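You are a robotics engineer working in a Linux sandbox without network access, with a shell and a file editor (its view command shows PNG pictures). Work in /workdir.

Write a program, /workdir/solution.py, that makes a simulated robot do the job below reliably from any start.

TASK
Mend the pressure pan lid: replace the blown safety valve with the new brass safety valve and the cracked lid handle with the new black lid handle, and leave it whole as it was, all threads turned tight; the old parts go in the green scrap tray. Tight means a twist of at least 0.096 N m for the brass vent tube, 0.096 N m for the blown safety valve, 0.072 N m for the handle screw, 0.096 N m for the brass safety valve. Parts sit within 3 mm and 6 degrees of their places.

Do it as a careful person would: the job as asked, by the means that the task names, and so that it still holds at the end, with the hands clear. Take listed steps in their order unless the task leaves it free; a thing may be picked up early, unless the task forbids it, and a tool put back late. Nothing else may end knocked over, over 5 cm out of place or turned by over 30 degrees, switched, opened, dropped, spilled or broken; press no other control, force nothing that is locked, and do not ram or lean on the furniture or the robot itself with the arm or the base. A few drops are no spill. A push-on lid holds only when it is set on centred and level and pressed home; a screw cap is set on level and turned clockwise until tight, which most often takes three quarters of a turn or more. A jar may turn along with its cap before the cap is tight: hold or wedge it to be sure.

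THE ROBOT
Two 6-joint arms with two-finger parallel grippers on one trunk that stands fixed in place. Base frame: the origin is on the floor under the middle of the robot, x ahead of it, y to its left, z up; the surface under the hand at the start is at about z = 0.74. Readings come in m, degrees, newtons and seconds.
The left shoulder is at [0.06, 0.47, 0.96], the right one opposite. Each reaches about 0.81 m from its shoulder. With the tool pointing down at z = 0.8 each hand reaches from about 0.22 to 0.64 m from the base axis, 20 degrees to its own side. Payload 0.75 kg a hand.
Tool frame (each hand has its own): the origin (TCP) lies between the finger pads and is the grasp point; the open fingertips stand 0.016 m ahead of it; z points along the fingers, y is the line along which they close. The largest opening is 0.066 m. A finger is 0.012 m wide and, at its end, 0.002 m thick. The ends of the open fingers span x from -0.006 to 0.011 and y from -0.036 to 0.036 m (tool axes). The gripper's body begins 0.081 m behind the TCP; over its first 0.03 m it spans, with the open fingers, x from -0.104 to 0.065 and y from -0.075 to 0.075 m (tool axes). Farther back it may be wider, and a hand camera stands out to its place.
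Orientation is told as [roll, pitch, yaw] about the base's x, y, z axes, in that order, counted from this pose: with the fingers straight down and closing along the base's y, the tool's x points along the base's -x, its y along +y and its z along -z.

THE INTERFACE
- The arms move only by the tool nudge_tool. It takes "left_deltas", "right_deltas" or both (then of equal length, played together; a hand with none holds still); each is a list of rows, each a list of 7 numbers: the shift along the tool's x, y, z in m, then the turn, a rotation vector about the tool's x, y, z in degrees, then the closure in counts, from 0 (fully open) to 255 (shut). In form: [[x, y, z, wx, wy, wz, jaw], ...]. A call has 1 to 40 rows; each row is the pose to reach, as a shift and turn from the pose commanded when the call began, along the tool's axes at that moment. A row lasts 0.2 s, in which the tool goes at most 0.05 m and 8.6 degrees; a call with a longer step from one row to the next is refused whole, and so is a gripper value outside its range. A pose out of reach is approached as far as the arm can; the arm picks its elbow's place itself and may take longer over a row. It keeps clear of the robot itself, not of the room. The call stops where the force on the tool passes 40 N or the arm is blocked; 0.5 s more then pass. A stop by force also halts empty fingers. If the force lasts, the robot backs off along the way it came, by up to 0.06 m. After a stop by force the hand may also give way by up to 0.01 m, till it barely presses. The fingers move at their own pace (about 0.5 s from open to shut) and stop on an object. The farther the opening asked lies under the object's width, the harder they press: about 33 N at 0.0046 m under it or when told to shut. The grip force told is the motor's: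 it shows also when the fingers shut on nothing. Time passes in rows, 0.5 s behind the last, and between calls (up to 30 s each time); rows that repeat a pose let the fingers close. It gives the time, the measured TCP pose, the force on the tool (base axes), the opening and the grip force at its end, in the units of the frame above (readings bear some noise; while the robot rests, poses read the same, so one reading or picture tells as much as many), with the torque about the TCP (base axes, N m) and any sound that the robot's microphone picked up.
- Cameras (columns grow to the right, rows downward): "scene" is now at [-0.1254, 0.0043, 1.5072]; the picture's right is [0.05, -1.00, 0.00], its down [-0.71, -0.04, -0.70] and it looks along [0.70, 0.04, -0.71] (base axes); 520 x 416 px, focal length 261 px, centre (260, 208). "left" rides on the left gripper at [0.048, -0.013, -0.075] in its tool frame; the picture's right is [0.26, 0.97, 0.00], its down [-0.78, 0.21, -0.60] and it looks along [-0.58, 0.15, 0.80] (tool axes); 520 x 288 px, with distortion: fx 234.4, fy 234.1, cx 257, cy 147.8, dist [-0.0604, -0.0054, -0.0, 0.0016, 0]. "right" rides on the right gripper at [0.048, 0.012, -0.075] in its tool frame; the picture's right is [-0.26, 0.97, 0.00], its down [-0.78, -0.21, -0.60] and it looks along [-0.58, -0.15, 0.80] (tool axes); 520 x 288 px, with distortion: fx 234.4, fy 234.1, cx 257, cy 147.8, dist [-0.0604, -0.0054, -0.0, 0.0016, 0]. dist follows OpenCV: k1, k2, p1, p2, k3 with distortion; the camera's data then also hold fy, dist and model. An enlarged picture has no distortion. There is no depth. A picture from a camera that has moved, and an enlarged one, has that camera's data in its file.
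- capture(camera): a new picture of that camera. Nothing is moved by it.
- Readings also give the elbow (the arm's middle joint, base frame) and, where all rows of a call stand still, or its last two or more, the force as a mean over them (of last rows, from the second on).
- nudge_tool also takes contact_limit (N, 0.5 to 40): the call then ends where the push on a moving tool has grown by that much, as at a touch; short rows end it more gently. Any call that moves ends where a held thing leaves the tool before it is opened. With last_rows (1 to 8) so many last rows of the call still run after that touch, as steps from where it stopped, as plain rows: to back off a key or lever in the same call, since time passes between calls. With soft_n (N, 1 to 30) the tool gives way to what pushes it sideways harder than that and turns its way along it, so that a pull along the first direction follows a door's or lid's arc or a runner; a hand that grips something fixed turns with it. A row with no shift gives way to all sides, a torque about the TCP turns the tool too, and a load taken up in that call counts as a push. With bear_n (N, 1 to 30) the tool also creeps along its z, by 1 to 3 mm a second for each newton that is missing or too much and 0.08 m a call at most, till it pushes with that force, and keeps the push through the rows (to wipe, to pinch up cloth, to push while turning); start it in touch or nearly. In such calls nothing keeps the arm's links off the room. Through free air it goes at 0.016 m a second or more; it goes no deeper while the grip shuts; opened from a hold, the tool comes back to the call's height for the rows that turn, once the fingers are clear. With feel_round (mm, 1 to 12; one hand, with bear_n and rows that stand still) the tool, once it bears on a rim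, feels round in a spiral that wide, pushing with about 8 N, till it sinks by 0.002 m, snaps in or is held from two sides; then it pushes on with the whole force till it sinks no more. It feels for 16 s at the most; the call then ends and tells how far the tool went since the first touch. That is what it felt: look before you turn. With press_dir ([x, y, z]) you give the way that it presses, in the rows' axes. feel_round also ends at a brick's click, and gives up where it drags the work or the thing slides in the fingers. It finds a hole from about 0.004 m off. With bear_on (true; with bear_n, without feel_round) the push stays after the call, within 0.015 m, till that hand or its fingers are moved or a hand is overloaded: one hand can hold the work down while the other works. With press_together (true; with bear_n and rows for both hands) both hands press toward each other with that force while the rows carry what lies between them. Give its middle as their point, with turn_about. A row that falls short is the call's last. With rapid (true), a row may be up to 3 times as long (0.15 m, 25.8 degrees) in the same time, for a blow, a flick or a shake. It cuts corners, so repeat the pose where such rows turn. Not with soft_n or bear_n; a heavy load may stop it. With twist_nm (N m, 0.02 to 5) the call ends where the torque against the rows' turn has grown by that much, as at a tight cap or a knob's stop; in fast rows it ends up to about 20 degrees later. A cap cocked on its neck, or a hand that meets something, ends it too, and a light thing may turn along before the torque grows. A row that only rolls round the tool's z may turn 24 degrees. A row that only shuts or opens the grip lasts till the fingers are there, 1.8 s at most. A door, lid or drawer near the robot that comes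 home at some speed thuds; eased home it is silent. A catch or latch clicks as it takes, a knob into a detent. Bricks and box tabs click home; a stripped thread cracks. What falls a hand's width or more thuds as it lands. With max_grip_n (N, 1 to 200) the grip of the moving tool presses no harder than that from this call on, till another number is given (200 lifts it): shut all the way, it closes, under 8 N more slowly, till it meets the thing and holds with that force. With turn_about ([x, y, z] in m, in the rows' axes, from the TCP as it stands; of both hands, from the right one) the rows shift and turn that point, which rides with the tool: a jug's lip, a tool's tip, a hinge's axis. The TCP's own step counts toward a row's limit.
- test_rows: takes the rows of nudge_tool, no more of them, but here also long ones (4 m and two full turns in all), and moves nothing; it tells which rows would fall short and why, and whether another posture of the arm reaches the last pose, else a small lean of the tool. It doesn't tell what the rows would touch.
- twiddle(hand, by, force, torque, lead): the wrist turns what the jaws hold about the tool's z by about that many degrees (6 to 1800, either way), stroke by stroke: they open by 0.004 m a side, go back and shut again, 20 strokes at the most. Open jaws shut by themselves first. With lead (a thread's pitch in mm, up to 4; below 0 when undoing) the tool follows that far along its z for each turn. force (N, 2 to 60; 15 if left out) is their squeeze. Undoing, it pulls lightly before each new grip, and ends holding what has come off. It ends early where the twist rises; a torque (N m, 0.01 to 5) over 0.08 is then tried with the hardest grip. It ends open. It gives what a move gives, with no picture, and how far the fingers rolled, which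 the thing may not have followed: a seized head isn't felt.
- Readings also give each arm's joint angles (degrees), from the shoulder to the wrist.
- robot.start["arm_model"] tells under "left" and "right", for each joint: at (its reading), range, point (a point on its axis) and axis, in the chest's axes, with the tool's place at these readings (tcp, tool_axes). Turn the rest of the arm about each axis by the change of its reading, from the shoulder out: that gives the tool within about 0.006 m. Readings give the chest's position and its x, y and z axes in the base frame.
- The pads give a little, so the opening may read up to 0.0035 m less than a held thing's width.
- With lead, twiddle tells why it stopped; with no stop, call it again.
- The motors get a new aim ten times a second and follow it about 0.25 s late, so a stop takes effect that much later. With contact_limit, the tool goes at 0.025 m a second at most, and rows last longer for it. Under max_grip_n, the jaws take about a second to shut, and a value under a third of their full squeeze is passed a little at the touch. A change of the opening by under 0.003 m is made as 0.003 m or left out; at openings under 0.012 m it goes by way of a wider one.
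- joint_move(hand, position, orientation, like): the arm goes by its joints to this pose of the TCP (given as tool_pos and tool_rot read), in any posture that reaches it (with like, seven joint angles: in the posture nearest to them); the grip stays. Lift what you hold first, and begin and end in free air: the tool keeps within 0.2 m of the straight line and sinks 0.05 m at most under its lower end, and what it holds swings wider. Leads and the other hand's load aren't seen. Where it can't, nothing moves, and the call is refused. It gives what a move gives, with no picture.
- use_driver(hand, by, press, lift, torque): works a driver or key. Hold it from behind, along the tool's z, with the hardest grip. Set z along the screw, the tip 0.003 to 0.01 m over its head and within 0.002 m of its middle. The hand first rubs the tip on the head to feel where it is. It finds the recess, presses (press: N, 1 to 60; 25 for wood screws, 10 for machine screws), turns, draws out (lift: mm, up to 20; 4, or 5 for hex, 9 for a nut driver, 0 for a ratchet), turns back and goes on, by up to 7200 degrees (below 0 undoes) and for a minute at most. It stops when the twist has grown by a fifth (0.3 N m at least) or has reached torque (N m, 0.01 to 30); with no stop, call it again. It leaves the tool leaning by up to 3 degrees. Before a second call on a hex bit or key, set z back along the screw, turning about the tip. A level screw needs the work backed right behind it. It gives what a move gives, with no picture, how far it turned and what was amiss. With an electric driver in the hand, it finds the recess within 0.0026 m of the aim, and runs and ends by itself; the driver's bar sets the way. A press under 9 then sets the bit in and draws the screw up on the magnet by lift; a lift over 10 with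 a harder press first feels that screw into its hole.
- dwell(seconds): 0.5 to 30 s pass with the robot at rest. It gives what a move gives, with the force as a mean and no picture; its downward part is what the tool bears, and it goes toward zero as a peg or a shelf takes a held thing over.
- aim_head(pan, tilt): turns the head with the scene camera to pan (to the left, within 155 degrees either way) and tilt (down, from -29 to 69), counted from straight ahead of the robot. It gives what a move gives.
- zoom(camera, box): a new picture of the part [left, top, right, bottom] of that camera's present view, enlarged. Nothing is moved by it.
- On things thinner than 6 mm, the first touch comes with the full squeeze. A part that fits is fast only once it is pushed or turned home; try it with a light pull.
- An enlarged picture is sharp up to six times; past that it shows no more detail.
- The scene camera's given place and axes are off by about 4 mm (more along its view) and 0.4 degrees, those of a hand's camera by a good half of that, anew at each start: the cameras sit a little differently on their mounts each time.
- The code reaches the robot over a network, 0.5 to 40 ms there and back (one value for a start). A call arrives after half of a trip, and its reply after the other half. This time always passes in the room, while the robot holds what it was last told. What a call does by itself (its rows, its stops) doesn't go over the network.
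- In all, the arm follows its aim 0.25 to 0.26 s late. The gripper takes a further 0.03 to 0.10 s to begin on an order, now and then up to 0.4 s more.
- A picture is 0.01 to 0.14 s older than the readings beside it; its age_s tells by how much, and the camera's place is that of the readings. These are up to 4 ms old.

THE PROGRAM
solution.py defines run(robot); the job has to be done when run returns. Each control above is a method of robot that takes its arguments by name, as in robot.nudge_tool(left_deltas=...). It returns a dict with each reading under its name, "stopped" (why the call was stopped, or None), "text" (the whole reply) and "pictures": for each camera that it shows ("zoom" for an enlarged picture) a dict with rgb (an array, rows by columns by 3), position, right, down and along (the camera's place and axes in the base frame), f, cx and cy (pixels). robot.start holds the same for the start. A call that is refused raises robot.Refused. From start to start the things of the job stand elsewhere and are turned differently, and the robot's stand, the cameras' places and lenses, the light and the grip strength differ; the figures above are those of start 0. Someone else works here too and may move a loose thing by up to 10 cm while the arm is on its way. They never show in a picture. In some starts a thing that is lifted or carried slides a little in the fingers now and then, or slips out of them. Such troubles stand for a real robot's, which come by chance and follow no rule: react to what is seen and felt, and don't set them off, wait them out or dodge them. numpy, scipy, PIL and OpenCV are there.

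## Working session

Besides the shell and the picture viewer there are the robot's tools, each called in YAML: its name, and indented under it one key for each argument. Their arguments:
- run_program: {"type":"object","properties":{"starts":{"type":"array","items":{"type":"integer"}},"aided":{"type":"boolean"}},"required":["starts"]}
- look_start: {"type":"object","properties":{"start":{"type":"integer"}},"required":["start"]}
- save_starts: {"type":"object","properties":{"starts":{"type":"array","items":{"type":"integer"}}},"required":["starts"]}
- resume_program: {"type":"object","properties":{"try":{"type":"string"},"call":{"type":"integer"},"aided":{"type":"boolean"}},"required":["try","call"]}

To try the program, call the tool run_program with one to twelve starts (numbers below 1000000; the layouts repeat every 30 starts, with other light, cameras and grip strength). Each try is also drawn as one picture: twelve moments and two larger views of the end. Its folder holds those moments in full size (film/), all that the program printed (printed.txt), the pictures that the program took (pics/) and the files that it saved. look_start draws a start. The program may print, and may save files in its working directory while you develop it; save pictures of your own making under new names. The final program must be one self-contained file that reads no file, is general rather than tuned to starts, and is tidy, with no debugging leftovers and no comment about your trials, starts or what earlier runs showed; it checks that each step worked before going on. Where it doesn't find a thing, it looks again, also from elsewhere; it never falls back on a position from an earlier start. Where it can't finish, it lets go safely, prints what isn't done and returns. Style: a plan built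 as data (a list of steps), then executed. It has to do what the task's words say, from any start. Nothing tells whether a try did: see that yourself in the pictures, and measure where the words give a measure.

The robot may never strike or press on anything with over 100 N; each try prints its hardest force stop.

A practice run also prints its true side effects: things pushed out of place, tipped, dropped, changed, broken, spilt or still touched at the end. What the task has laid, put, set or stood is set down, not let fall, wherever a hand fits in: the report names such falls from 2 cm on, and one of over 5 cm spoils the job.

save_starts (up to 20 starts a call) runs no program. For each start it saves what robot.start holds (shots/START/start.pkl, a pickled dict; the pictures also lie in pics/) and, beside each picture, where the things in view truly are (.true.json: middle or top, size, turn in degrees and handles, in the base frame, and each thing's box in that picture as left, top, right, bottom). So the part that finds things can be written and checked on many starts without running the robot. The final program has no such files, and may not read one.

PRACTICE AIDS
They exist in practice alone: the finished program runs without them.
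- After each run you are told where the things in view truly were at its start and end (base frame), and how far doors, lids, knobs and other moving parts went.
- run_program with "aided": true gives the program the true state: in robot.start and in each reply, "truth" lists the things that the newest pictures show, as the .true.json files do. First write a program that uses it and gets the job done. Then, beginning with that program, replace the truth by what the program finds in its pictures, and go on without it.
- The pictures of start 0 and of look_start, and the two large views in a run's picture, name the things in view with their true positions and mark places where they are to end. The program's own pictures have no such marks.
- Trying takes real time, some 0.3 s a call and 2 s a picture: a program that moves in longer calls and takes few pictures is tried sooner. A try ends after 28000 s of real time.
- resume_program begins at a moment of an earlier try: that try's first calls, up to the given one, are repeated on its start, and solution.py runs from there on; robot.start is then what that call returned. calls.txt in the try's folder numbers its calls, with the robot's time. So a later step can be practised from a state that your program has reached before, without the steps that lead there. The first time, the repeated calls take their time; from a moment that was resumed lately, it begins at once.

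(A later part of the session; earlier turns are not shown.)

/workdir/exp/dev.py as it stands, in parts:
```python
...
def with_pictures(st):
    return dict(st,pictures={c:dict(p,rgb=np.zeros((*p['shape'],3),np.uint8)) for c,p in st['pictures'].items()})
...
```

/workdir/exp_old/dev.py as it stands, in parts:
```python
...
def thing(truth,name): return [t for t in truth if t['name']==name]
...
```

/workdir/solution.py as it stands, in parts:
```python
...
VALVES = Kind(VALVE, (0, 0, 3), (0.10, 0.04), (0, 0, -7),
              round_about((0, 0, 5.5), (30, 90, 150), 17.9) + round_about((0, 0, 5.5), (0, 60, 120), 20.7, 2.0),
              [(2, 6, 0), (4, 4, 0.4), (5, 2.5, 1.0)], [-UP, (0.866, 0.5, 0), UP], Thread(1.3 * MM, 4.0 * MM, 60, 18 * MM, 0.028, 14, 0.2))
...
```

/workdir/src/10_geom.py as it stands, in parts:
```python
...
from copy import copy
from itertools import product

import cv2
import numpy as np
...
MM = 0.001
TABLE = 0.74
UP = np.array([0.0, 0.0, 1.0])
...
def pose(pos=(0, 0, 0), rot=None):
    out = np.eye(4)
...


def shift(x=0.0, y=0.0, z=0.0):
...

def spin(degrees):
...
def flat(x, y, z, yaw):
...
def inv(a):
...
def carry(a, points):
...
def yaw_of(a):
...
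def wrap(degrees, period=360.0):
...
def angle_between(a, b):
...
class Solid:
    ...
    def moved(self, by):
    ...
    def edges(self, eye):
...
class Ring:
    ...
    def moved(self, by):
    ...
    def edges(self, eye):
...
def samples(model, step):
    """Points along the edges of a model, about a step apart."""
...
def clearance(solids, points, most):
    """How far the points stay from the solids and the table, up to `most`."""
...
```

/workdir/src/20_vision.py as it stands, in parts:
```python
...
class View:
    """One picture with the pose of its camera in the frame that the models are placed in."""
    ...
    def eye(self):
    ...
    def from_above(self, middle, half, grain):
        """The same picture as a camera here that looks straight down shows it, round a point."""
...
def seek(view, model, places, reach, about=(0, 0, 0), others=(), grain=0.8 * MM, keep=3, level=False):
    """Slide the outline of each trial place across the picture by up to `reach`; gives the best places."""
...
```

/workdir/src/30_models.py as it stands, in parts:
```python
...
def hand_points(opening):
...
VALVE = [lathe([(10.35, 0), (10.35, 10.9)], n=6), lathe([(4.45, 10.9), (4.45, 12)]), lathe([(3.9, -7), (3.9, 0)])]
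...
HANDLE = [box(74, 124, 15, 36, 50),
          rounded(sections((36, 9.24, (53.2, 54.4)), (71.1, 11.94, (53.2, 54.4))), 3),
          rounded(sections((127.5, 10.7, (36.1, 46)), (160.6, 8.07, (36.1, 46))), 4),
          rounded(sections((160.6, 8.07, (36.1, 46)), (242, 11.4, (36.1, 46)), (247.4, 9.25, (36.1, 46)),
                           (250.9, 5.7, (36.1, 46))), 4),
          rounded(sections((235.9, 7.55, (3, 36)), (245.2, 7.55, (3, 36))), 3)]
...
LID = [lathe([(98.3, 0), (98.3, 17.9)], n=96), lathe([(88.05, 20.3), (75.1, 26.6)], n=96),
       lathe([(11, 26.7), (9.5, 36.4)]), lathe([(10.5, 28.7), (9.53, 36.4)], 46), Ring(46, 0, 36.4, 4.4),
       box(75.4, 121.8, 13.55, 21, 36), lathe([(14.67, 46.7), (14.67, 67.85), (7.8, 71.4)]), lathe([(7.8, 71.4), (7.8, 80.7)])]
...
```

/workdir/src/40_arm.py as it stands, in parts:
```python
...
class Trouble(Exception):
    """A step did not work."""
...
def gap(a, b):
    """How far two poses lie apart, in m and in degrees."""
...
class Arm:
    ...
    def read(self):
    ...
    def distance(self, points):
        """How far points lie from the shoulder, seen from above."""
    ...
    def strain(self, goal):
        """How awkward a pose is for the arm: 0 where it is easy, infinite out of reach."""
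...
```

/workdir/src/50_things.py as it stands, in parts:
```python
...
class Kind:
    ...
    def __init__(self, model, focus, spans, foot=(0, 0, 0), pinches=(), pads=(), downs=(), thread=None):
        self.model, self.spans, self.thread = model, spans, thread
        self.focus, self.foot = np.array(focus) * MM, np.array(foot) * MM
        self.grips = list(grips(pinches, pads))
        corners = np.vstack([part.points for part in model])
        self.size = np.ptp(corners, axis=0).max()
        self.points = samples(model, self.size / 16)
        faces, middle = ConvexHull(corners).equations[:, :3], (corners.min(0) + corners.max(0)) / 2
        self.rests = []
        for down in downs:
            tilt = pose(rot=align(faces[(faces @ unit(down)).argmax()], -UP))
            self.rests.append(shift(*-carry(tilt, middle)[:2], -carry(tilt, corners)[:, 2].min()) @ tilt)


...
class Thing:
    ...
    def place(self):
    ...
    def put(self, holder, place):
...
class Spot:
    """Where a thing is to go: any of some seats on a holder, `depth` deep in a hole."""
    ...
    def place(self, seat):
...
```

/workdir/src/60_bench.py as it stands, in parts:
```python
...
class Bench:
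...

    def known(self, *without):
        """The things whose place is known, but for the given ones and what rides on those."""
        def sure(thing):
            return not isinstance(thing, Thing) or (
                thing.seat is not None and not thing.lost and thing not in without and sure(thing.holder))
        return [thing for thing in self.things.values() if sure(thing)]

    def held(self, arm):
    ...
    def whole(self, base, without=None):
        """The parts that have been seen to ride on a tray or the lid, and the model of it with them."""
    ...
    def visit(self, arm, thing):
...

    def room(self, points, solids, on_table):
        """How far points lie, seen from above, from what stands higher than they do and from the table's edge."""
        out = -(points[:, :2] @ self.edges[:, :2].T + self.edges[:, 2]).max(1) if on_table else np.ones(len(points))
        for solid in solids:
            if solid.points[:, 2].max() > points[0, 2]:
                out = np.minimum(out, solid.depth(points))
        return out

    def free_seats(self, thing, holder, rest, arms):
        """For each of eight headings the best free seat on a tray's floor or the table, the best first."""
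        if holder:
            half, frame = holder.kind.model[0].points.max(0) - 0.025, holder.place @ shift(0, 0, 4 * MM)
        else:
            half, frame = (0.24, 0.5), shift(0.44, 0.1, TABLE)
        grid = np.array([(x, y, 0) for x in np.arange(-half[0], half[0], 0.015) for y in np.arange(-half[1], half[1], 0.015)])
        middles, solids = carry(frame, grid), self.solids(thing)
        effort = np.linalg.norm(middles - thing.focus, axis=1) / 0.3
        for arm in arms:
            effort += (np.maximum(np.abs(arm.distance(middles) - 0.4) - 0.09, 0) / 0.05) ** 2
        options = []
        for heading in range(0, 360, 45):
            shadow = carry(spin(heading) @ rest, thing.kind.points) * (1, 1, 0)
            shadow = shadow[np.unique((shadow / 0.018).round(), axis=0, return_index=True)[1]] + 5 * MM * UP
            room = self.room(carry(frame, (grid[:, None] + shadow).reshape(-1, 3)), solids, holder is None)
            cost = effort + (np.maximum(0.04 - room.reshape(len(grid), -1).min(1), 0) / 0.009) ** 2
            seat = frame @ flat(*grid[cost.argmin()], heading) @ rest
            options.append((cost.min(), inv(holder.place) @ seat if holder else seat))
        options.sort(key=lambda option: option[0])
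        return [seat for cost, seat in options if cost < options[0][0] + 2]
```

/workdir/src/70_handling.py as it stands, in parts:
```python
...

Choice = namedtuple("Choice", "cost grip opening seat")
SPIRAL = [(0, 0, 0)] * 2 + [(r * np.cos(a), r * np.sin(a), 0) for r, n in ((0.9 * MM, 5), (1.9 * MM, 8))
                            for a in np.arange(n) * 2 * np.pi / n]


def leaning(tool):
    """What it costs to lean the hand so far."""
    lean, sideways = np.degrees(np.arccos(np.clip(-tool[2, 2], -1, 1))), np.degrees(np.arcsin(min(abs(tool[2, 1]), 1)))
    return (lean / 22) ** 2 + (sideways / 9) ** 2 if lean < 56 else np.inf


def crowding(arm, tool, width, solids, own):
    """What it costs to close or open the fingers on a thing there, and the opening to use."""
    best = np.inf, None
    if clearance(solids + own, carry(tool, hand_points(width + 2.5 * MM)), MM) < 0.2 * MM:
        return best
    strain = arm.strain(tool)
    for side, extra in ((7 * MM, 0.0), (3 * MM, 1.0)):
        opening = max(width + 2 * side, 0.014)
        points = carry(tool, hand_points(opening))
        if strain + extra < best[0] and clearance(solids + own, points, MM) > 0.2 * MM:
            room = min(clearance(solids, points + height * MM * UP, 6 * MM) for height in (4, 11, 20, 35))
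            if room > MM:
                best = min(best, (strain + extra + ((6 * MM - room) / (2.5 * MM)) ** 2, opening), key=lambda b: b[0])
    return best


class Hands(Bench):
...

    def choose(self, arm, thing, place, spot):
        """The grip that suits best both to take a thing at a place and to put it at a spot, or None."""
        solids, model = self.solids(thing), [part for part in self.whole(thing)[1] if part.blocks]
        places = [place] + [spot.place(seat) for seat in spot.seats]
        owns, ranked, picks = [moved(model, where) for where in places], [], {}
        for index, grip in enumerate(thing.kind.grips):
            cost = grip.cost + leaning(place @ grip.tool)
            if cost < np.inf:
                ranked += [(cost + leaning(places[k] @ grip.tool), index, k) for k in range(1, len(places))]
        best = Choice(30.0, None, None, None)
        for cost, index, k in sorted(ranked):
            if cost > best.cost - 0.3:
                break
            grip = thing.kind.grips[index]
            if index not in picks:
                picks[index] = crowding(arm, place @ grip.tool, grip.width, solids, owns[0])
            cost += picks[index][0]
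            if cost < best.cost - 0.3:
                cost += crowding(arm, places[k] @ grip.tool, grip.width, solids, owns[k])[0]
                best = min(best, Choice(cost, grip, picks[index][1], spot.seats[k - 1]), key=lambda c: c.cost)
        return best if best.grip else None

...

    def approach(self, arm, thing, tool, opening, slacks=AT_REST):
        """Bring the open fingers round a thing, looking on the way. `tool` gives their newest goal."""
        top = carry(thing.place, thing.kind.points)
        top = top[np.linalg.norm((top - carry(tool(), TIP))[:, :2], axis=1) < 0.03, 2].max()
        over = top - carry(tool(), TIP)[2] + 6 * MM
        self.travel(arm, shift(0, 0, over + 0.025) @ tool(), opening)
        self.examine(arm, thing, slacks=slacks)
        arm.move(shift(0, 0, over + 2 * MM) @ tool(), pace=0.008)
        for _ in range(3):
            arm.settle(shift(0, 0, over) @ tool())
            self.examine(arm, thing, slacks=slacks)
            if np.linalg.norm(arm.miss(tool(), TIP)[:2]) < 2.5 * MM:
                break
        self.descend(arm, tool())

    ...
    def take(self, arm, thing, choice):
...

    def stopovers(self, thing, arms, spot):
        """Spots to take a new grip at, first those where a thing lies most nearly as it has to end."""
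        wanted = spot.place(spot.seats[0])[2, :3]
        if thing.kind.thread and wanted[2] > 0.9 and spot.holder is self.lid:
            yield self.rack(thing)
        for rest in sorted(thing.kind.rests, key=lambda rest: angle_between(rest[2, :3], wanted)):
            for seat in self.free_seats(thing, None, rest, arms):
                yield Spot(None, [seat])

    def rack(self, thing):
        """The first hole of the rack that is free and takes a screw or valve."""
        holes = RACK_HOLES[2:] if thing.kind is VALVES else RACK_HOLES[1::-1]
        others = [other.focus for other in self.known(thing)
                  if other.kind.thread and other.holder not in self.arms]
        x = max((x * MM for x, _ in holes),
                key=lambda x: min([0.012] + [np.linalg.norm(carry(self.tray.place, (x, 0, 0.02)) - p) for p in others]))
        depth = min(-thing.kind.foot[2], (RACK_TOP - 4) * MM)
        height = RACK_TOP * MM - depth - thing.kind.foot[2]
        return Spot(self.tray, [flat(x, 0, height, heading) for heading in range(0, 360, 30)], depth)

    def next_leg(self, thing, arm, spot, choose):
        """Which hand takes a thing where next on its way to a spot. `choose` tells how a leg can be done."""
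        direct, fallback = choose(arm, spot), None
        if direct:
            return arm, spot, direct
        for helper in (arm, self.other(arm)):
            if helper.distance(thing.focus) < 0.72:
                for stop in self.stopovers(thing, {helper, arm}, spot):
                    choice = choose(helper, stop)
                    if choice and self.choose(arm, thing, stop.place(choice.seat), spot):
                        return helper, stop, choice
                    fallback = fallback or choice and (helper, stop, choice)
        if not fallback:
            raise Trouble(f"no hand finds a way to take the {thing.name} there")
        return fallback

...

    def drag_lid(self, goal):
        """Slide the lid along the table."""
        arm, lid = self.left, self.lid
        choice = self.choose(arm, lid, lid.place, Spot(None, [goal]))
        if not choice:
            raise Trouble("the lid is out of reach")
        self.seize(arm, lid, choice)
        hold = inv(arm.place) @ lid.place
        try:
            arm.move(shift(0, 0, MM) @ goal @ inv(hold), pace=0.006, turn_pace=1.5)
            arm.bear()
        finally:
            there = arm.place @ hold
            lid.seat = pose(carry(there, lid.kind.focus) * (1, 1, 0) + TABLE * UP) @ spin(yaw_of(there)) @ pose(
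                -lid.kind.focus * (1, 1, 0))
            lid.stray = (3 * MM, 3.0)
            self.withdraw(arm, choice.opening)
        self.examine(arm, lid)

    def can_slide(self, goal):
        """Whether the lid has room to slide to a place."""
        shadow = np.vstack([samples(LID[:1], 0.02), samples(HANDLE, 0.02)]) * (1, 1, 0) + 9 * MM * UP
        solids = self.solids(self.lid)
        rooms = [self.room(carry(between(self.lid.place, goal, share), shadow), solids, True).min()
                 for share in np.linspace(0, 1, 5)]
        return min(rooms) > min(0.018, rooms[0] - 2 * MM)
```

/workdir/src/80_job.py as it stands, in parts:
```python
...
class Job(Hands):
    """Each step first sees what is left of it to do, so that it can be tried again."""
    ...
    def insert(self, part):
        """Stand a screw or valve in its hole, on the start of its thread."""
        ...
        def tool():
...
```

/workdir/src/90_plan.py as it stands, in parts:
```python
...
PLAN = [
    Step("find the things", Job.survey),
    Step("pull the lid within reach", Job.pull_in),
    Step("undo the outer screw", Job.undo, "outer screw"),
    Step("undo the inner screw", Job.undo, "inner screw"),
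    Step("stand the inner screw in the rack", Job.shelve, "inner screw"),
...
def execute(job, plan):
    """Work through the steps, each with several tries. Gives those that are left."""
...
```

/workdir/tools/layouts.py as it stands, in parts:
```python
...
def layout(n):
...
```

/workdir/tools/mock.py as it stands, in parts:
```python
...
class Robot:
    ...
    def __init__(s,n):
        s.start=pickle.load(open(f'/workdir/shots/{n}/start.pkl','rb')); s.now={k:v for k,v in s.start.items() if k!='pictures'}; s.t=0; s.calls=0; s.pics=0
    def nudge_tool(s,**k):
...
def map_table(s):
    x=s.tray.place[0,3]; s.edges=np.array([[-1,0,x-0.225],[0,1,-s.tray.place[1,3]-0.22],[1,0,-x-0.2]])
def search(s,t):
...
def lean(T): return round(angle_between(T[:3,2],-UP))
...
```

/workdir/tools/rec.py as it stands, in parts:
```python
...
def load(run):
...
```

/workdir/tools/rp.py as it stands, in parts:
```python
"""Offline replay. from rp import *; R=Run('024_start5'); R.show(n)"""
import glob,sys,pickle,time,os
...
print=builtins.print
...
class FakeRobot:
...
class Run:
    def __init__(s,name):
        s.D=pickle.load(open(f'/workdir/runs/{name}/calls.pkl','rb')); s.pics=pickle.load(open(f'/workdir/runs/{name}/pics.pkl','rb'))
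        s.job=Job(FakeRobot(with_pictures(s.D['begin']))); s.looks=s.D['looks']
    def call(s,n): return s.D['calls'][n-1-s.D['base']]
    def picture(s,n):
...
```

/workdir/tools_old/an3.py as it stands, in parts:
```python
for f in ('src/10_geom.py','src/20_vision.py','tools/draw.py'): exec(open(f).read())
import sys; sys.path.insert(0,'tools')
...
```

```bash
cd /workdir && cat > /tmp/t2.py <<'E'
import sys; sys.path.insert(0,'/workdir/tools')
from rp import *
exec(open('/workdir/tools/layouts.py').read())
for n in range(20):
    L=layout(n); v=L['valve']
    if v: 
        c=np.array(v['centre']); print(n,(carry(inv(L['tray']),c)*1e3).round(),'tilt',v['tilt'],'yaw',v['yaw'],'dist L %.2f'%np.hypot(c[0]-0.06,c[1]-0.47),c, 'tray',L['tray'][:2,3])
E
python3 /tmp/t2.py
```

```text
1 [ 72. 170.   5.] tilt 0 yaw 106.0 dist L 0.48 [0.5 0.6 0.7] tray [0.5 0.4]
2 [-182.  -98.    5.] tilt 0 yaw 134.0 dist L 0.25 [0.3 0.3 0.7] tray [0.5 0.4]
3 [-53. 169.   5.] tilt 90 yaw 77.0 dist L 0.37 [0.4 0.6 0.7] tray [0.5 0.4]
4 [-144.   14.    9.] tilt 44 yaw -92.0 dist L 0.32 [0.4 0.4 0.8] tray [0.5 0.4]
5 [-144.  -82.    9.] tilt 0 yaw -100.0 dist L 0.25 [0.3 0.4 0.8] tray [0.5 0.5]
6 [-130.   22.    9.] tilt 0 yaw 146.0 dist L 0.26 [0.3 0.4 0.8] tray [0.4 0.4]
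7 [  5. 132.   5.] tilt 0 yaw -7.0 dist L 0.34 [0.4 0.5 0.7] tray [0.4 0.3]
8 [  7. -82.  14.] tilt 134 yaw -126.0 dist L 0.41 [0.5 0.4 0.8] tray [0.4 0.5]
9 [-53. 125.   5.] tilt 90 yaw 134.0 dist L 0.40 [0.4 0.6 0.7] tray [0.5 0.4]
10 [-158.    4.   18.] tilt 0 yaw -60.0 dist L 0.22 [0.3 0.4 0.8] tray [0.4 0.4]
11 [ 35. 152.   5.] tilt 0 yaw 93.0 dist L 0.53 [0.6 0.6 0.7] tray [0.5 0.5]
12 [-200.  -59.    5.] tilt 0 yaw -165.0 dist L 0.33 [0.4 0.4 0.7] tray [0.6 0.4]
13 [-158.   78.   18.] tilt 0 yaw -115.0 dist L 0.24 [0.3 0.5 0.8] tray [0.5 0.4]
14 [74. -4.  9.] tilt 0 yaw 94.0 dist L 0.46 [0.5 0.5 0.8] tray [0.4 0.5]
15 [-183.  -57.    5.] tilt 0 yaw -148.0 dist L 0.25 [0.3 0.4 0.7] tray [0.5 0.5]
16 [-109. -267.    5.] tilt 0 yaw -22.0 dist L 0.37 [0.3 0.2 0.7] tray [0.4 0.5]
17 [-199.  -70.    5.] tilt 90 yaw -28.0 dist L 0.24 [0.3 0.3 0.7] tray [0.5 0.4]
18 [-41. 127.   5.] tilt 90 yaw -3.0 dist L 0.35 [0.4 0.5 0.7] tray [0.5 0.4]
19 [ 78. 139.   5.] tilt 0 yaw 121.0 dist L 0.47 [0.5 0.5 0.7] tray [0.4 0.4]
```

```bash
cd /workdir && sed -e '/^V=/,$d' tools/mock.py > tools/mocklib.py && cat > /tmp/t3.py <<'E'
exec(open('/workdir/tools/mocklib.py').read()); V=True
n=int(sys.argv[1]); LAY=layout(n); r=Robot(n); JOB=J=Job(r); execute(J,PLAN[:2])
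for k in ('cracked handle','guard','inner screw','outer screw','blown valve'): J.things[k].seat=None
v=J.things['new valve']; arm=J.left; print(v.place)
solids=J.solids(v); own=moved(VALVE,v.place)
for g in VALVES.grips:
    T=v.place@g.tool
    if leaning(T)<12 and g.cost in(0,2) and abs(T[2,1])<0.1:
        print(round(g.width*1e3),'lean',lean(T),'axis angle',round(angle_between(g.tool[:3,2],-UP)),'cam %s'%('down' if T[2,0]<0 else 'up'),'clear %.1f %.1f'%(clearance(solids,carry(T,hand_points(g.width+.0025)),0.01)*1e3,clearance(own,carry(T,hand_points(g.width+.0025)),0.01)*1e3),'strain %.1f'%arm.strain(T),crowding(arm,T,g.width,solids,own))
E
python3 /tmp/t3.py 3 | tail -40
```

```text
   take left lid cost 1.5 lean 15 open 44 tip [100.49   0.    31.12] q [ 45.  51.  63.   4.  51. -15.]
[[ 0.22 -0.    0.97  0.41]
 [ 0.97  0.   -0.22  0.58]
 [ 0.    1.    0.    0.75]
 [ 0.    0.    0.    1.  ]]
21 lean 52 axis angle 142 cam down clear -3.7 -3.7 strain inf (inf, None)
21 lean 45 axis angle 135 cam down clear 0.8 0.8 strain inf (inf, None)
21 lean 38 axis angle 128 cam down clear 0.9 0.9 strain inf (inf, None)
21 lean 30 axis angle 120 cam down clear 1.1 1.1 strain 14.1 (np.float64(14.204741816935803), 0.0347)
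21 lean 23 axis angle 112 cam down clear 1.5 1.5 strain 3.0 (np.float64(2.990577877556604), 0.0347)
21 lean 15 axis angle 105 cam down clear 2.1 2.1 strain 1.7 (1.7036623666338546, 0.0347)
21 lean 8 axis angle 98 cam down clear 2.7 2.4 strain 0.4 (0.4016255385624192, 0.0347)
21 lean 0 axis angle 90 cam down clear 3.5 1.9 strain 0.0 (0.014233423021615019, 0.0347)
21 lean 7 axis angle 83 cam up clear 3.1 1.7 strain 0.0 (0.009448838376591282, 0.0347)
21 lean 15 axis angle 75 cam up clear 2.7 1.8 strain 0.0 (0.006969971995927801, 0.0347)
21 lean 22 axis angle 68 cam up clear -8.1 2.0 strain 0.0 (inf, None)
21 lean 30 axis angle 60 cam up clear -6.2 2.5 strain 0.0 (inf, None)
21 lean 38 axis angle 52 cam up clear -4.4 2.5 strain 0.0 (inf, None)
21 lean 45 axis angle 45 cam up clear -10.3 -10.3 strain 0.0 (inf, None)
21 lean 52 axis angle 38 cam up clear -28.2 -28.2 strain 0.0 (inf, None)
21 lean 52 axis angle 38 cam down clear -3.7 -3.7 strain 2.9 (inf, None)
21 lean 45 axis angle 45 cam down clear -4.2 0.8 strain 2.9 (inf, None)
21 lean 38 axis angle 52 cam down clear -3.2 0.9 strain 2.8 (inf, None)
21 lean 30 axis angle 60 cam down clear -5.5 1.1 strain 2.6 (inf, None)
21 lean 22 axis angle 68 cam down clear 1.5 1.5 strain 2.2 (np.float64(2.2820721996922915), 0.0347)
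21 lean 15 axis angle 75 cam down clear 2.1 2.1 strain 1.8 (1.7620611328861169, 0.0347)
21 lean 8 axis angle 82 cam down clear 2.7 2.4 strain 1.1 (1.149001877310189, 0.0347)
21 lean 0 axis angle 90 cam down clear 3.5 1.9 strain 0.5 (0.5196927779276064, 0.0347)
21 lean 7 axis angle 97 cam up clear 3.1 1.8 strain 0.7 (0.74708582935285, 0.0347)
21 lean 15 axis angle 105 cam up clear 2.7 1.8 strain 2.0 (1.9850766204231787, 0.0347)
21 lean 23 axis angle 113 cam up clear 2.5 2.0 strain 3.2 (3.1718804880125653, 0.0347)
21 lean 30 axis angle 120 cam up clear 2.5 2.5 strain 14.9 (14.854662611787155, 0.0347)
21 lean 38 axis angle 128 cam up clear 2.5 2.5 strain inf (inf, None)
21 lean 45 axis angle 135 cam up clear -10.3 -10.3 strain inf (inf, None)
21 lean 52 axis angle 142 cam up clear -28.2 -28.2 strain inf (inf, None)
```

```bash
cd /workdir && python3 - <<'E'
def sub(f,a,b):
    s=open(f).read(); assert s.count(a)==1,(f,a,s.count(a)); open(f,'w').write(s.replace(a,b))
def between(f,a,b,new):
    s=open(f).read(); i=s.index(a); j=s.index(b,i) if b else len(s); open(f,'w').write(s[:i]+new+s[j:])
H='src/70_handling.py'
between(H,'def leaning(','def crowding(','''def leaning(up):
    """What it costs to lean the hand so far that the base's z lies along `up` in the tool's axes."""
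    lean, sideways = np.degrees(np.arccos(np.clip(-up[..., 2], -1, 1))), np.degrees(np.arcsin(np.clip(up[..., 1], -1, 1)))
    return np.where(lean < 56, (lean / 22) ** 2 + (sideways / 9) ** 2, np.inf)


''')
between(H,'    def choose(self','    def approach(','''    def choose(self, arm, thing, place, spot, memo=None):
        """The grip that suits best both to take a thing at a place and to put it at a spot."""
        memo, grips = {} if memo is None else memo, thing.kind.grips
        if "solids" not in memo:
            memo["solids"] = self.solids(thing), [part for part in self.whole(thing)[1] if part.blocks]
        solids, model = memo["solids"]

        def crowded(where, grip):
            key = arm, ((where @ grip.tool).round(4) + 0.0).tobytes(), grip.width
            if key not in memo:
                memo[key] = crowding(arm, where @ grip.tool, grip.width, solids, moved(model, where))
            return memo[key]

        places = np.array([place] + [spot.place(seat) for seat in spot.seats])
        leans = leaning(places[:, 2, :3] @ np.array([grip.tool[:3, :3] for grip in grips]))
        costs = np.array([[grip.cost] for grip in grips]) + leans[:, :1] + leans[:, 1:]
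        best = Choice(HOPELESS, None, None, None)
        for index, k in zip(*np.unravel_index(np.argsort(costs, axis=None), costs.shape)):
            if costs[index, k] > best.cost - 0.3:
                break
            cost, opening = crowded(place, grips[index])
            if costs[index, k] + cost < best.cost - 0.3:
                cost += costs[index, k] + crowded(places[k + 1], grips[index])[0]
                best = min(best, Choice(cost, grips[index], opening, spot.seats[k]), key=cost_of)
        return best if best.grip else NO_WAY

    def choose_seat(self, arm, thing, spot):
        """The seat of a spot that suits best for a thing as it is held."""
        solids, options = self.solids(), []
        for seat in spot.seats:
            tool = spot.place(seat) @ inv(thing.seat)
            if leaning(tool[2, :3]) < HOPELESS:
                cost, opening = crowding(arm, shift(0, 0, 1.5 * MM) @ tool, arm.opening + 1.5 * MM, solids, [])
                options.append(Choice(cost + leaning(tool[2, :3]) + gap(arm.place, tool)[1] / 180, None, opening, seat))
        return min((choice for choice in options if choice.cost < HOPELESS), key=cost_of, default=NO_WAY)

''')
sub(H,'''Choice = namedtuple("Choice", "cost grip opening seat")
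''','''Choice = namedtuple("Choice", "cost grip opening seat")
Leg = namedtuple("Leg", "cost arm spot choice")
NO_WAY, HOPELESS, REGRIP = Choice(np.inf, None, None, None), 30.0, 6.0
cost_of = attrgetter("cost")
''')
sub('src/10_geom.py','from itertools import product\n','from itertools import product\nfrom operator import attrgetter\n')
between(H,'    def stopovers(','    def rack(','''    def stopovers(self, thing, arms, spot):
        """Spots to take a new grip at, first those where a thing lies most nearly as it has to end."""
        wanted, kind = spot.place(spot.seats[0])[2, :3], thing.kind
        stops = [self.rack(thing)] if kind.thread and spot.holder is self.lid else []
        for rest in sorted(kind.rests, key=lambda rest: angle_between(rest[2, :3], wanted)):
            headings = (0, 30) if kind.thread and abs(rest[2, 2]) > 0.99 else range(0, 360, 45)
            seats = self.free_seats(thing, None, rest, arms, headings, 0.07, 3 if kind.thread else 1)
            stops += [Spot(None, [seat @ spin(angle) for angle in kind.spins]) for seat in seats]
        return stops

''')
between(H,'    def next_leg(','    def drag_lid(','''    def next_leg(self, thing, arm, spot):
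        """Which hand takes a thing where next, on the easiest way to a spot that `arm` is to put it at."""
        memo = {}

        def first_leg(stop, onward):
            if thing.holder in self.arms:
                choices = {thing.holder: self.choose_seat(thing.holder, thing, stop)}
            else:
                choices = {one: self.choose(one, thing, thing.place, stop, memo) for one in self.arms if one.distance(thing.focus) < 0.72}
            return min([Leg(choice.cost + onward, one, stop, choice) for one, choice in choices.items() if one is arm or stop is not spot],
                       key=cost_of, default=Leg(np.inf, arm, stop, NO_WAY))

        best, goals = first_leg(spot, 0.0), {spot: 0.0}
        stops = self.stopovers(thing, {arm, self.nearest_arm(thing.focus)}, spot) if best.cost > 1.5 * REGRIP else []
        for legs in (1, 2, 3):
            reached = {}
            for stop in stops:
                if best.cost < (2 * legs - 0.5) * REGRIP:
                    return best
                onward = REGRIP + min([self.choose(arm, thing, stop.place(stop.seats[0]), goal, memo).cost + rest
                                       for goal, rest in goals.items()], default=np.inf)
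                if onward < best.cost:
                    best = min(best, first_leg(stop, onward), key=cost_of)
                    reached[stop] = onward
            goals = dict(sorted(reached.items(), key=lambda item: item[1])[:8])
            stops = [stop for stop in stops if stop not in reached]
        if best.cost == np.inf and thing.holder in self.arms:
            best = min((first_leg(stop, 0.0) for stop in self.stopovers(thing, [thing.holder], spot)), key=cost_of)
        if best.cost == np.inf:
            raise Trouble(f"no hand finds a way to take the {thing.name} there")
        return best

    def bring(self, thing, arm, spot):
        """Take a thing to a spot, with stops to turn it or to change hands where that is needed."""
        for _ in range(5):
            leg = None
            if thing.holder not in self.arms:
                viewer = self.nearest_arm(thing.focus, arm)
                if gap(viewer.place, pose(thing.focus))[0] > 0.06 or thing.viewer is not viewer:
                    self.visit(viewer, thing)
                leg = self.next_leg(thing, arm, spot)
                if leg.arm is not viewer:
                    self.visit(leg.arm, thing)
                self.take(leg.arm, thing, leg.choice)
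                leg = leg._replace(choice=self.choose_seat(leg.arm, thing, leg.spot))
            if not leg or leg.choice is NO_WAY:
                leg = self.next_leg(thing, arm, spot)
            self.put(leg.arm, thing, leg.spot, leg.choice)
            if leg.spot is spot:
                return
        raise Trouble(f"the {thing.name} could not be turned the right way up")

''')
sub(H,'''        if not choice:
            raise Trouble("the lid is out of reach")''','''        if choice is NO_WAY:
            raise Trouble("the lid is out of reach")''')
B='src/60_bench.py'
between(B,'    def free_seats(',None,'''    def free_seats(self, thing, holder, rest, arms, headings=range(0, 360, 45), margin=0.04, places=1):
        """For each heading the best free seats on a tray's floor or the table, the best first."""
        if holder:
            half, frame = holder.kind.model[0].points.max(0) - 0.025, holder.place @ shift(0, 0, 4 * MM)
        else:
            half, frame = (0.22, 0.6), shift(0.42, 0.15, TABLE)
        grid = np.array([(x, y, 0) for x in np.arange(-half[0], half[0], 0.015) for y in np.arange(-half[1], half[1], 0.015)])
        middles, solids = carry(frame, grid), self.solids(thing)
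        effort = np.linalg.norm(middles - thing.focus, axis=1) / 0.3
        for arm in arms:
            effort += (np.maximum(np.abs(arm.distance(middles) - 0.4) - 0.09, 0) / 0.05) ** 2
        options = []
        for heading in headings:
            shadow = carry(spin(heading) @ rest, thing.kind.points) * (1, 1, 0)
            shadow = shadow[np.unique((shadow / 0.018).round(), axis=0, return_index=True)[1]] + 5 * MM * UP
            points = carry(frame, (grid[:, None] + shadow).reshape(-1, 3))
            room = self.room(points, solids).reshape(len(grid), -1).min(1)
            brink = self.brink(points).reshape(len(grid), -1).min(1) if holder is None else 1.0
            cost = effort + 20 * np.maximum(1 - room / margin, 0) ** 2 + 100 * (room < 0.004) + (np.maximum(0.045 - brink, 0) / 0.005) ** 2
            for _ in range(places):
                seat = frame @ flat(*grid[cost.argmin()], heading) @ rest
                options.append((cost.min(), inv(holder.place) @ seat if holder else seat))
                cost[np.linalg.norm(grid - grid[cost.argmin()], axis=1) < 0.13] = np.inf
        options.sort(key=lambda option: option[0])
        return [seat for cost, seat in options if cost < options[0][0] + (2 if holder else 12)]
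''')
between(B,'    def room(','    def free_seats(','''    def room(self, points, solids):
        """How far points lie, seen from above, from what stands higher than they do."""
        out = np.ones(len(points))
        for solid in solids:
            if solid.points[:, 2].max() > points[0, 2]:
                hull = ConvexHull(solid.points[:, :2]).equations
                out = np.minimum(out, (points[:, :2] @ hull[:, :2].T + hull[:, 2]).max(1))
        return out

    def brink(self, points):
        """How far points lie from the table's edge."""
        return -(points[:, :2] @ self.edges[:, :2].T + self.edges[:, 2]).max(1)

''')
sub(B,'''    def known(self''','''    def nearest_arm(self, point, rather=None):
        return min(self.arms, key=lambda arm: arm.distance(point) - 0.12 * (arm is (rather or self.left)))

    def known(self''')
between(H,'    def can_slide(',None,'''    def can_slide(self, goal):
        """Whether the lid has room to slide to a place."""
        shadow = np.vstack([samples(LID[:1], 0.02), samples(HANDLE[4:5], 0.02)]) * (1, 1, 0) + 9 * MM * UP
        grip, solids, rooms = samples(HANDLE[2:4], 0.02) * (1, 1, 0) + 0.03 * UP, self.solids(self.lid), []
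        for share in np.linspace(0, 1, 5):
            low, high = (carry(between(self.lid.place, goal, share), points) for points in (shadow, grip))
            rooms.append(min(self.room(low, solids).min(), self.room(high, solids).min(), self.brink(low).min()))
        return min(rooms) > min(0.018, rooms[0] - 2 * MM)
''')
T='src/50_things.py'
sub(T,'''        self.grips = list(grips(pinches, pads))
''','''        self.grips = list(grips(pinches, pads))
        self.spins = range(0, 360, thread.period or 30) if thread else [0]
''')
for f in ('tools/mock.py',):
    s=open(f).read().replace("s.edges=np.array([[-1,0,x-0.225]","s.edges=np.array([[-1,0,x-0.23]"); open(f,'w').write(s)
E
cat > /tmp/t3.py <<'E'
exec(open('/workdir/tools/mock.py').read().split("V='-v'")[0]); V=True
for n in map(int,sys.argv[1:]):
    V=False; LAY=layout(n); r=Robot(n); JOB=J=Job(r); execute(J,PLAN[:2]); V=True
    for k in ('cracked handle','guard','inner screw','outer screw','blown valve'): J.things[k].seat=None
    t=time.time(); print('layout',n); left=execute(J,PLAN[10:11]); print('  ->',len(left),'cpu %.0f'%(time.time()-t))
E
timeout 550 python3 /tmp/t3.py 3 9 17 | cut -c1-150 & timeout 550 python3 /tmp/t3.py 18 4 8 > /tmp/o2; wait; cut -c1-150 /tmp/o2
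```

```text
layout 3
   take left new valve cost 2.2 lean 0 open 35 tip [ 0.  -6.   7.5] q [-17.  27. 116.  -0.  37. -30.]
   put left new valve None [546.25 567.83 748.96] -150 cost 0.9 lean 0 open 35 q [-12.  44.  82.   0.  54. 108.]
   take left new valve cost 10.9 lean 37 open 35 tip [ 0.   -5.98  3.43] q [-27.  46.  89.  48.  55.  61.]
   put left new valve lid [46.   0.  40.4] -150 cost 6.6 lean 52 open 35 q [ 69.  51.  78. -46.  83. 135.]
  -> 0 cpu 7
layout 9
   take left new valve cost 13.7 lean 38 open 27 tip [ 0.   -5.03  7.94] q [-22.  54.  71.  13.  91.  18.]
   put left new valve lid [46.   0.  40.4] -150 cost 6.7 lean 53 open 35 q [ 65.  43.  95. -58.  69. 134.]
  -> 0 cpu 3
layout 17
   take left new valve cost 10.9 lean 38 open 35 tip [ 0.   -5.98  3.43] q [ 61.  27. 134. -42.  50. -21.]
   put left new valve lid [46.   0.  40.4] -120 cost 7.0 lean 53 open 35 q [ 67.  53.  74. -49.  82. 130.]
  -> 0 cpu 5
layout 18
   take left new valve cost 2.7 lean 0 open 35 tip [ 0.  -6.   7.5] q [  -9.   25.  121.   -0.   34. -102.]
   put left new valve None [347.83 568.75 748.96] 120 cost 0.9 lean 0 open 35 q [-19.  21. 129.   0.  30.  10.]
   take left new valve cost 10.9 lean 38 open 35 tip [ 0.   -5.98  3.43] q [-22.  42.  98.   5.  77.   5.]
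   put left new valve lid [46.   0.  40.4] -120 cost 6.6 lean 53 open 35 q [ 69.  51.  79. -52.  77. 130.]
  -> 0 cpu 8
layout 4
   take left new valve cost 7.0 lean 6 open 35 tip [ 0.    0.74 -0.11] q [ 17.  18. 131.  -4.  24.  19.]
   put left new valve lid [46.   0.  40.4] 90 cost 3.5 lean 38 open 35 q [33. 41. 90. 48. 54. 68.]
  -> 0 cpu 1
layout 8
   take left new valve cost 8.5 lean 14 open 27 tip [ 0.   -4.67  2.42] q [  3.  26. 117.  17.  26. -48.]
   put left new valve None [545.65 332.41 748.96] -15 cost 2.6 lean 30 open 35 q [ 4. 51. 75. 33. 65. 62.]
   take left new valve cost 11.3 lean 38 open 35 tip [ 0.   -0.74 -0.11] q [ 30.  54.  71. -38.  71. 123.]
   put left new valve lid [46.   0.  40.4] -150 cost 6.7 lean 53 open 35 q [ 58.  52.  77. -47.  83. -46.]
  -> 0 cpu 10
```

```bash
cd /workdir && cat > /tmp/t4.py <<'E'
import sys; sys.path.insert(0,'/workdir/tools')
from rp import *
exec(open('/workdir/tools/layouts.py').read())
J=Run('024_start0').job
def wides():
    for r in ('023_start9','024_start0','024_start1','024_start2','024_start5','024_start7','024_start11'):
        R=Run(r); ids=[n for n,p in R.pics.items() if p['cam']=='scene']; yield int(r.split('start')[1]),View(R.picture(ids[1]))
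    for n in range(20): yield n,View(pickle.load(open(f'/workdir/shots/{n}/start.pkl','rb'))['pictures']['scene'])
J=Job(FakeRobot(with_pictures(Run('024_start0').D['begin'])))
for b in J.bases: b.seat=np.eye(4)
def guesses(wide,base):
    model=J.whole(base)[1]; about=np.array([0,0,0.02])
    top=wide.from_above(np.array([0.48,0.12,TABLE+0.02]),0.75,3*MM); found=[]
    for y in (-0.22,0.12,0.46):
        trials=[flat(0.48,y,TABLE,yaw) for yaw in range(0,180 if base is J.scrap else 360,5)]
        found+=seek(top,model,trials,0.2,about,grain=6*MM,keep=2,level=True)
    return sorted(found,key=lambda f:-f[0])
part=int(sys.argv[1])
for k,(n,w) in enumerate(wides()):
    if k%2!=part: continue
    L=layout(n); out=[]; t=time.time()
    for b,key in zip(J.bases,('lid','tray','scrap')):
        g=guesses(w,b); ok=lambda p: np.linalg.norm((p-L[key])[:2,3])<0.03 and abs(wrap(yaw_of(p)-yaw_of(L[key]),180 if key=='scrap' else 360))<8
        rank=[ok(p) for _,p in g]; 
        out.append('%s %s %.2f/%.2f %s %4.0f'%(key,rank.index(True) if True in rank else 'X',g[0][0],max([s for s,p in g if not ok(p)]+[0]),((g[0][1]-L[key])[:2,3]*1e3).round(),wrap(yaw_of(g[0][1])-yaw_of(L[key]))))
    print(k,n,' | '.join(out),'%.1fs'%(time.time()-t))
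E
python3 /tmp/t4.py 0 > /tmp/o1 & python3 /tmp/t4.py 1 > /tmp/o2; wait; sort -n /tmp/o1 /tmp/o2
```

```text
0 9 lid 0 0.24/0.15 [-5.  6.]    0 | tray 0 0.39/0.32 [-6. -0.]    1 | scrap 0 0.49/0.41 [-13.   9.]    0 5.3s
1 0 lid 0 0.22/0.14 [ 1. -2.]    2 | tray 0 0.35/0.21 [  4. -10.]   -3 | scrap 0 0.49/0.33 [ 5. -6.]   -1 5.1s
2 1 lid 0 0.18/0.14 [3. 4.]   -1 | tray 0 0.35/0.22 [-5.  4.]   -2 | scrap 0 0.50/0.33 [-1.  5.]    2 4.2s
3 2 lid 0 0.20/0.13 [ 2. -6.]   -3 | tray 0 0.35/0.20 [-3. -8.]    3 | scrap 0 0.48/0.34 [ 2. -1.]    2 4.4s
4 5 lid 0 0.22/0.14 [-12.  10.]    2 | tray 0 0.43/0.23 [-2. 13.]    2 | scrap 0 0.50/0.33 [-5. 15.]   -3 5.5s
5 7 lid 0 0.20/0.15 [-0. -7.]   -1 | tray 0 0.38/0.31 [-3. -9.]    0 | scrap 0 0.54/0.41 [-5. -5.]    0 5.2s
6 11 lid 0 0.19/0.13 [-1. -4.]    2 | tray 0 0.42/0.34 [ 6. -0.]   -1 | scrap 0 0.54/0.33 [ 1. -6.]    0 4.6s
7 0 lid 0 0.23/0.15 [ 1. -2.]    2 | tray 0 0.34/0.21 [  4. -10.]   -3 | scrap 0 0.43/0.33 [ 5. -6.]   -1 5.7s
8 1 lid X 0.15/0.15 [-117.  184.]  124 | tray 0 0.34/0.20 [ 1. 10.]   -2 | scrap 0 0.44/0.33 [-1.  5.]    2 4.3s
9 2 lid 0 0.21/0.14 [-4. -0.]    2 | tray 0 0.33/0.19 [-3. -8.]   -2 | scrap 0 0.43/0.35 [ 2. -1.]    2 6.1s
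10 3 lid 0 0.21/0.15 [8. 1.]   -3 | tray 0 0.37/0.34 [12. -0.]   -1 | scrap 0 0.48/0.33 [ 5. -1.]    1 5.5s
11 4 lid 0 0.18/0.14 [-5.  8.]    2 | tray 0 0.33/0.21 [2. 6.]   -2 | scrap 0 0.48/0.28 [-8.  7.]   -1 5.9s
12 5 lid 0 0.23/0.13 [-6. 10.]    2 | tray 0 0.40/0.21 [-2. 13.]    2 | scrap 0 0.46/0.33 [1. 9.]    2 6.1s
13 6 lid 0 0.19/0.15 [3. 5.]   -1 | tray 0 0.36/0.24 [ 2. 11.]   -1 | scrap 0 0.51/0.31 [ 0. 10.]  179 5.9s
14 7 lid 0 0.21/0.14 [-0. -7.]   -1 | tray 0 0.40/0.33 [-3. -9.]    0 | scrap 0 0.55/0.41 [-5. -5.]    0 5.4s
15 8 lid 0 0.23/0.15 [-11.   0.]    0 | tray 0 0.39/0.29 [ -5. -10.]   -1 | scrap 0 0.47/0.31 [-10.  -4.]    0 5.9s
16 9 lid 0 0.22/0.15 [-5.  6.]    0 | tray 0 0.38/0.21 [-6. -0.]    1 | scrap 0 0.43/0.31 [-1.  9.]    0 5.4s
17 10 lid 0 0.23/0.14 [0. 3.]    2 | tray 0 0.38/0.22 [ 2. -1.]   -1 | scrap 0 0.52/0.32 [ 2. -4.]    1 4.2s
18 11 lid 0 0.21/0.13 [-1. -4.]    2 | tray 0 0.42/0.23 [ 6. -0.]   -1 | scrap 0 0.46/0.33 [7. 0.]    0 5.5s
19 12 lid 0 0.20/0.16 [ 6. 11.]    1 | tray 0 0.36/0.22 [ 6. 13.]   -1 | scrap 0 0.46/0.30 [3. 7.] -180 4.5s
20 13 lid 0 0.19/0.14 [ 4. -1.]    0 | tray 0 0.37/0.23 [ 7. -0.]   -2 | scrap 0 0.48/0.32 [ 1. -8.]   -1 5.4s
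21 14 lid 0 0.21/0.14 [2. 4.]   -1 | tray 0 0.37/0.22 [5. 6.]    2 | scrap 0 0.47/0.33 [ 1. 10.]    0 4.0s
22 15 lid 0 0.20/0.14 [2. 3.]   -1 | tray 0 0.42/0.34 [-3.  2.]    0 | scrap 0 0.47/0.32 [0. 3.]   -1 4.7s
23 16 lid 0 0.19/0.14 [-4.  1.]    2 | tray 0 0.38/0.20 [-3. -6.]    2 | scrap 0 0.45/0.37 [-7.  1.]    1 4.4s
24 17 lid 0 0.22/0.14 [-7.  1.]    0 | tray 0 0.38/0.20 [-4. -6.]    0 | scrap 0 0.45/0.34 [ 2. -0.]  178 4.3s
25 18 lid 0 0.19/0.15 [-11.  12.]    1 | tray 0 0.39/0.22 [-11.   8.]    0 | scrap 0 0.45/0.30 [-4.  8.]    3 5.0s
26 19 lid 0 0.25/0.14 [-13.  -0.]   -1 | tray 0 0.32/0.22 [-15.  -5.]   -1 | scrap 0 0.45/0.31 [-28.   8.]  177 4.9s
```

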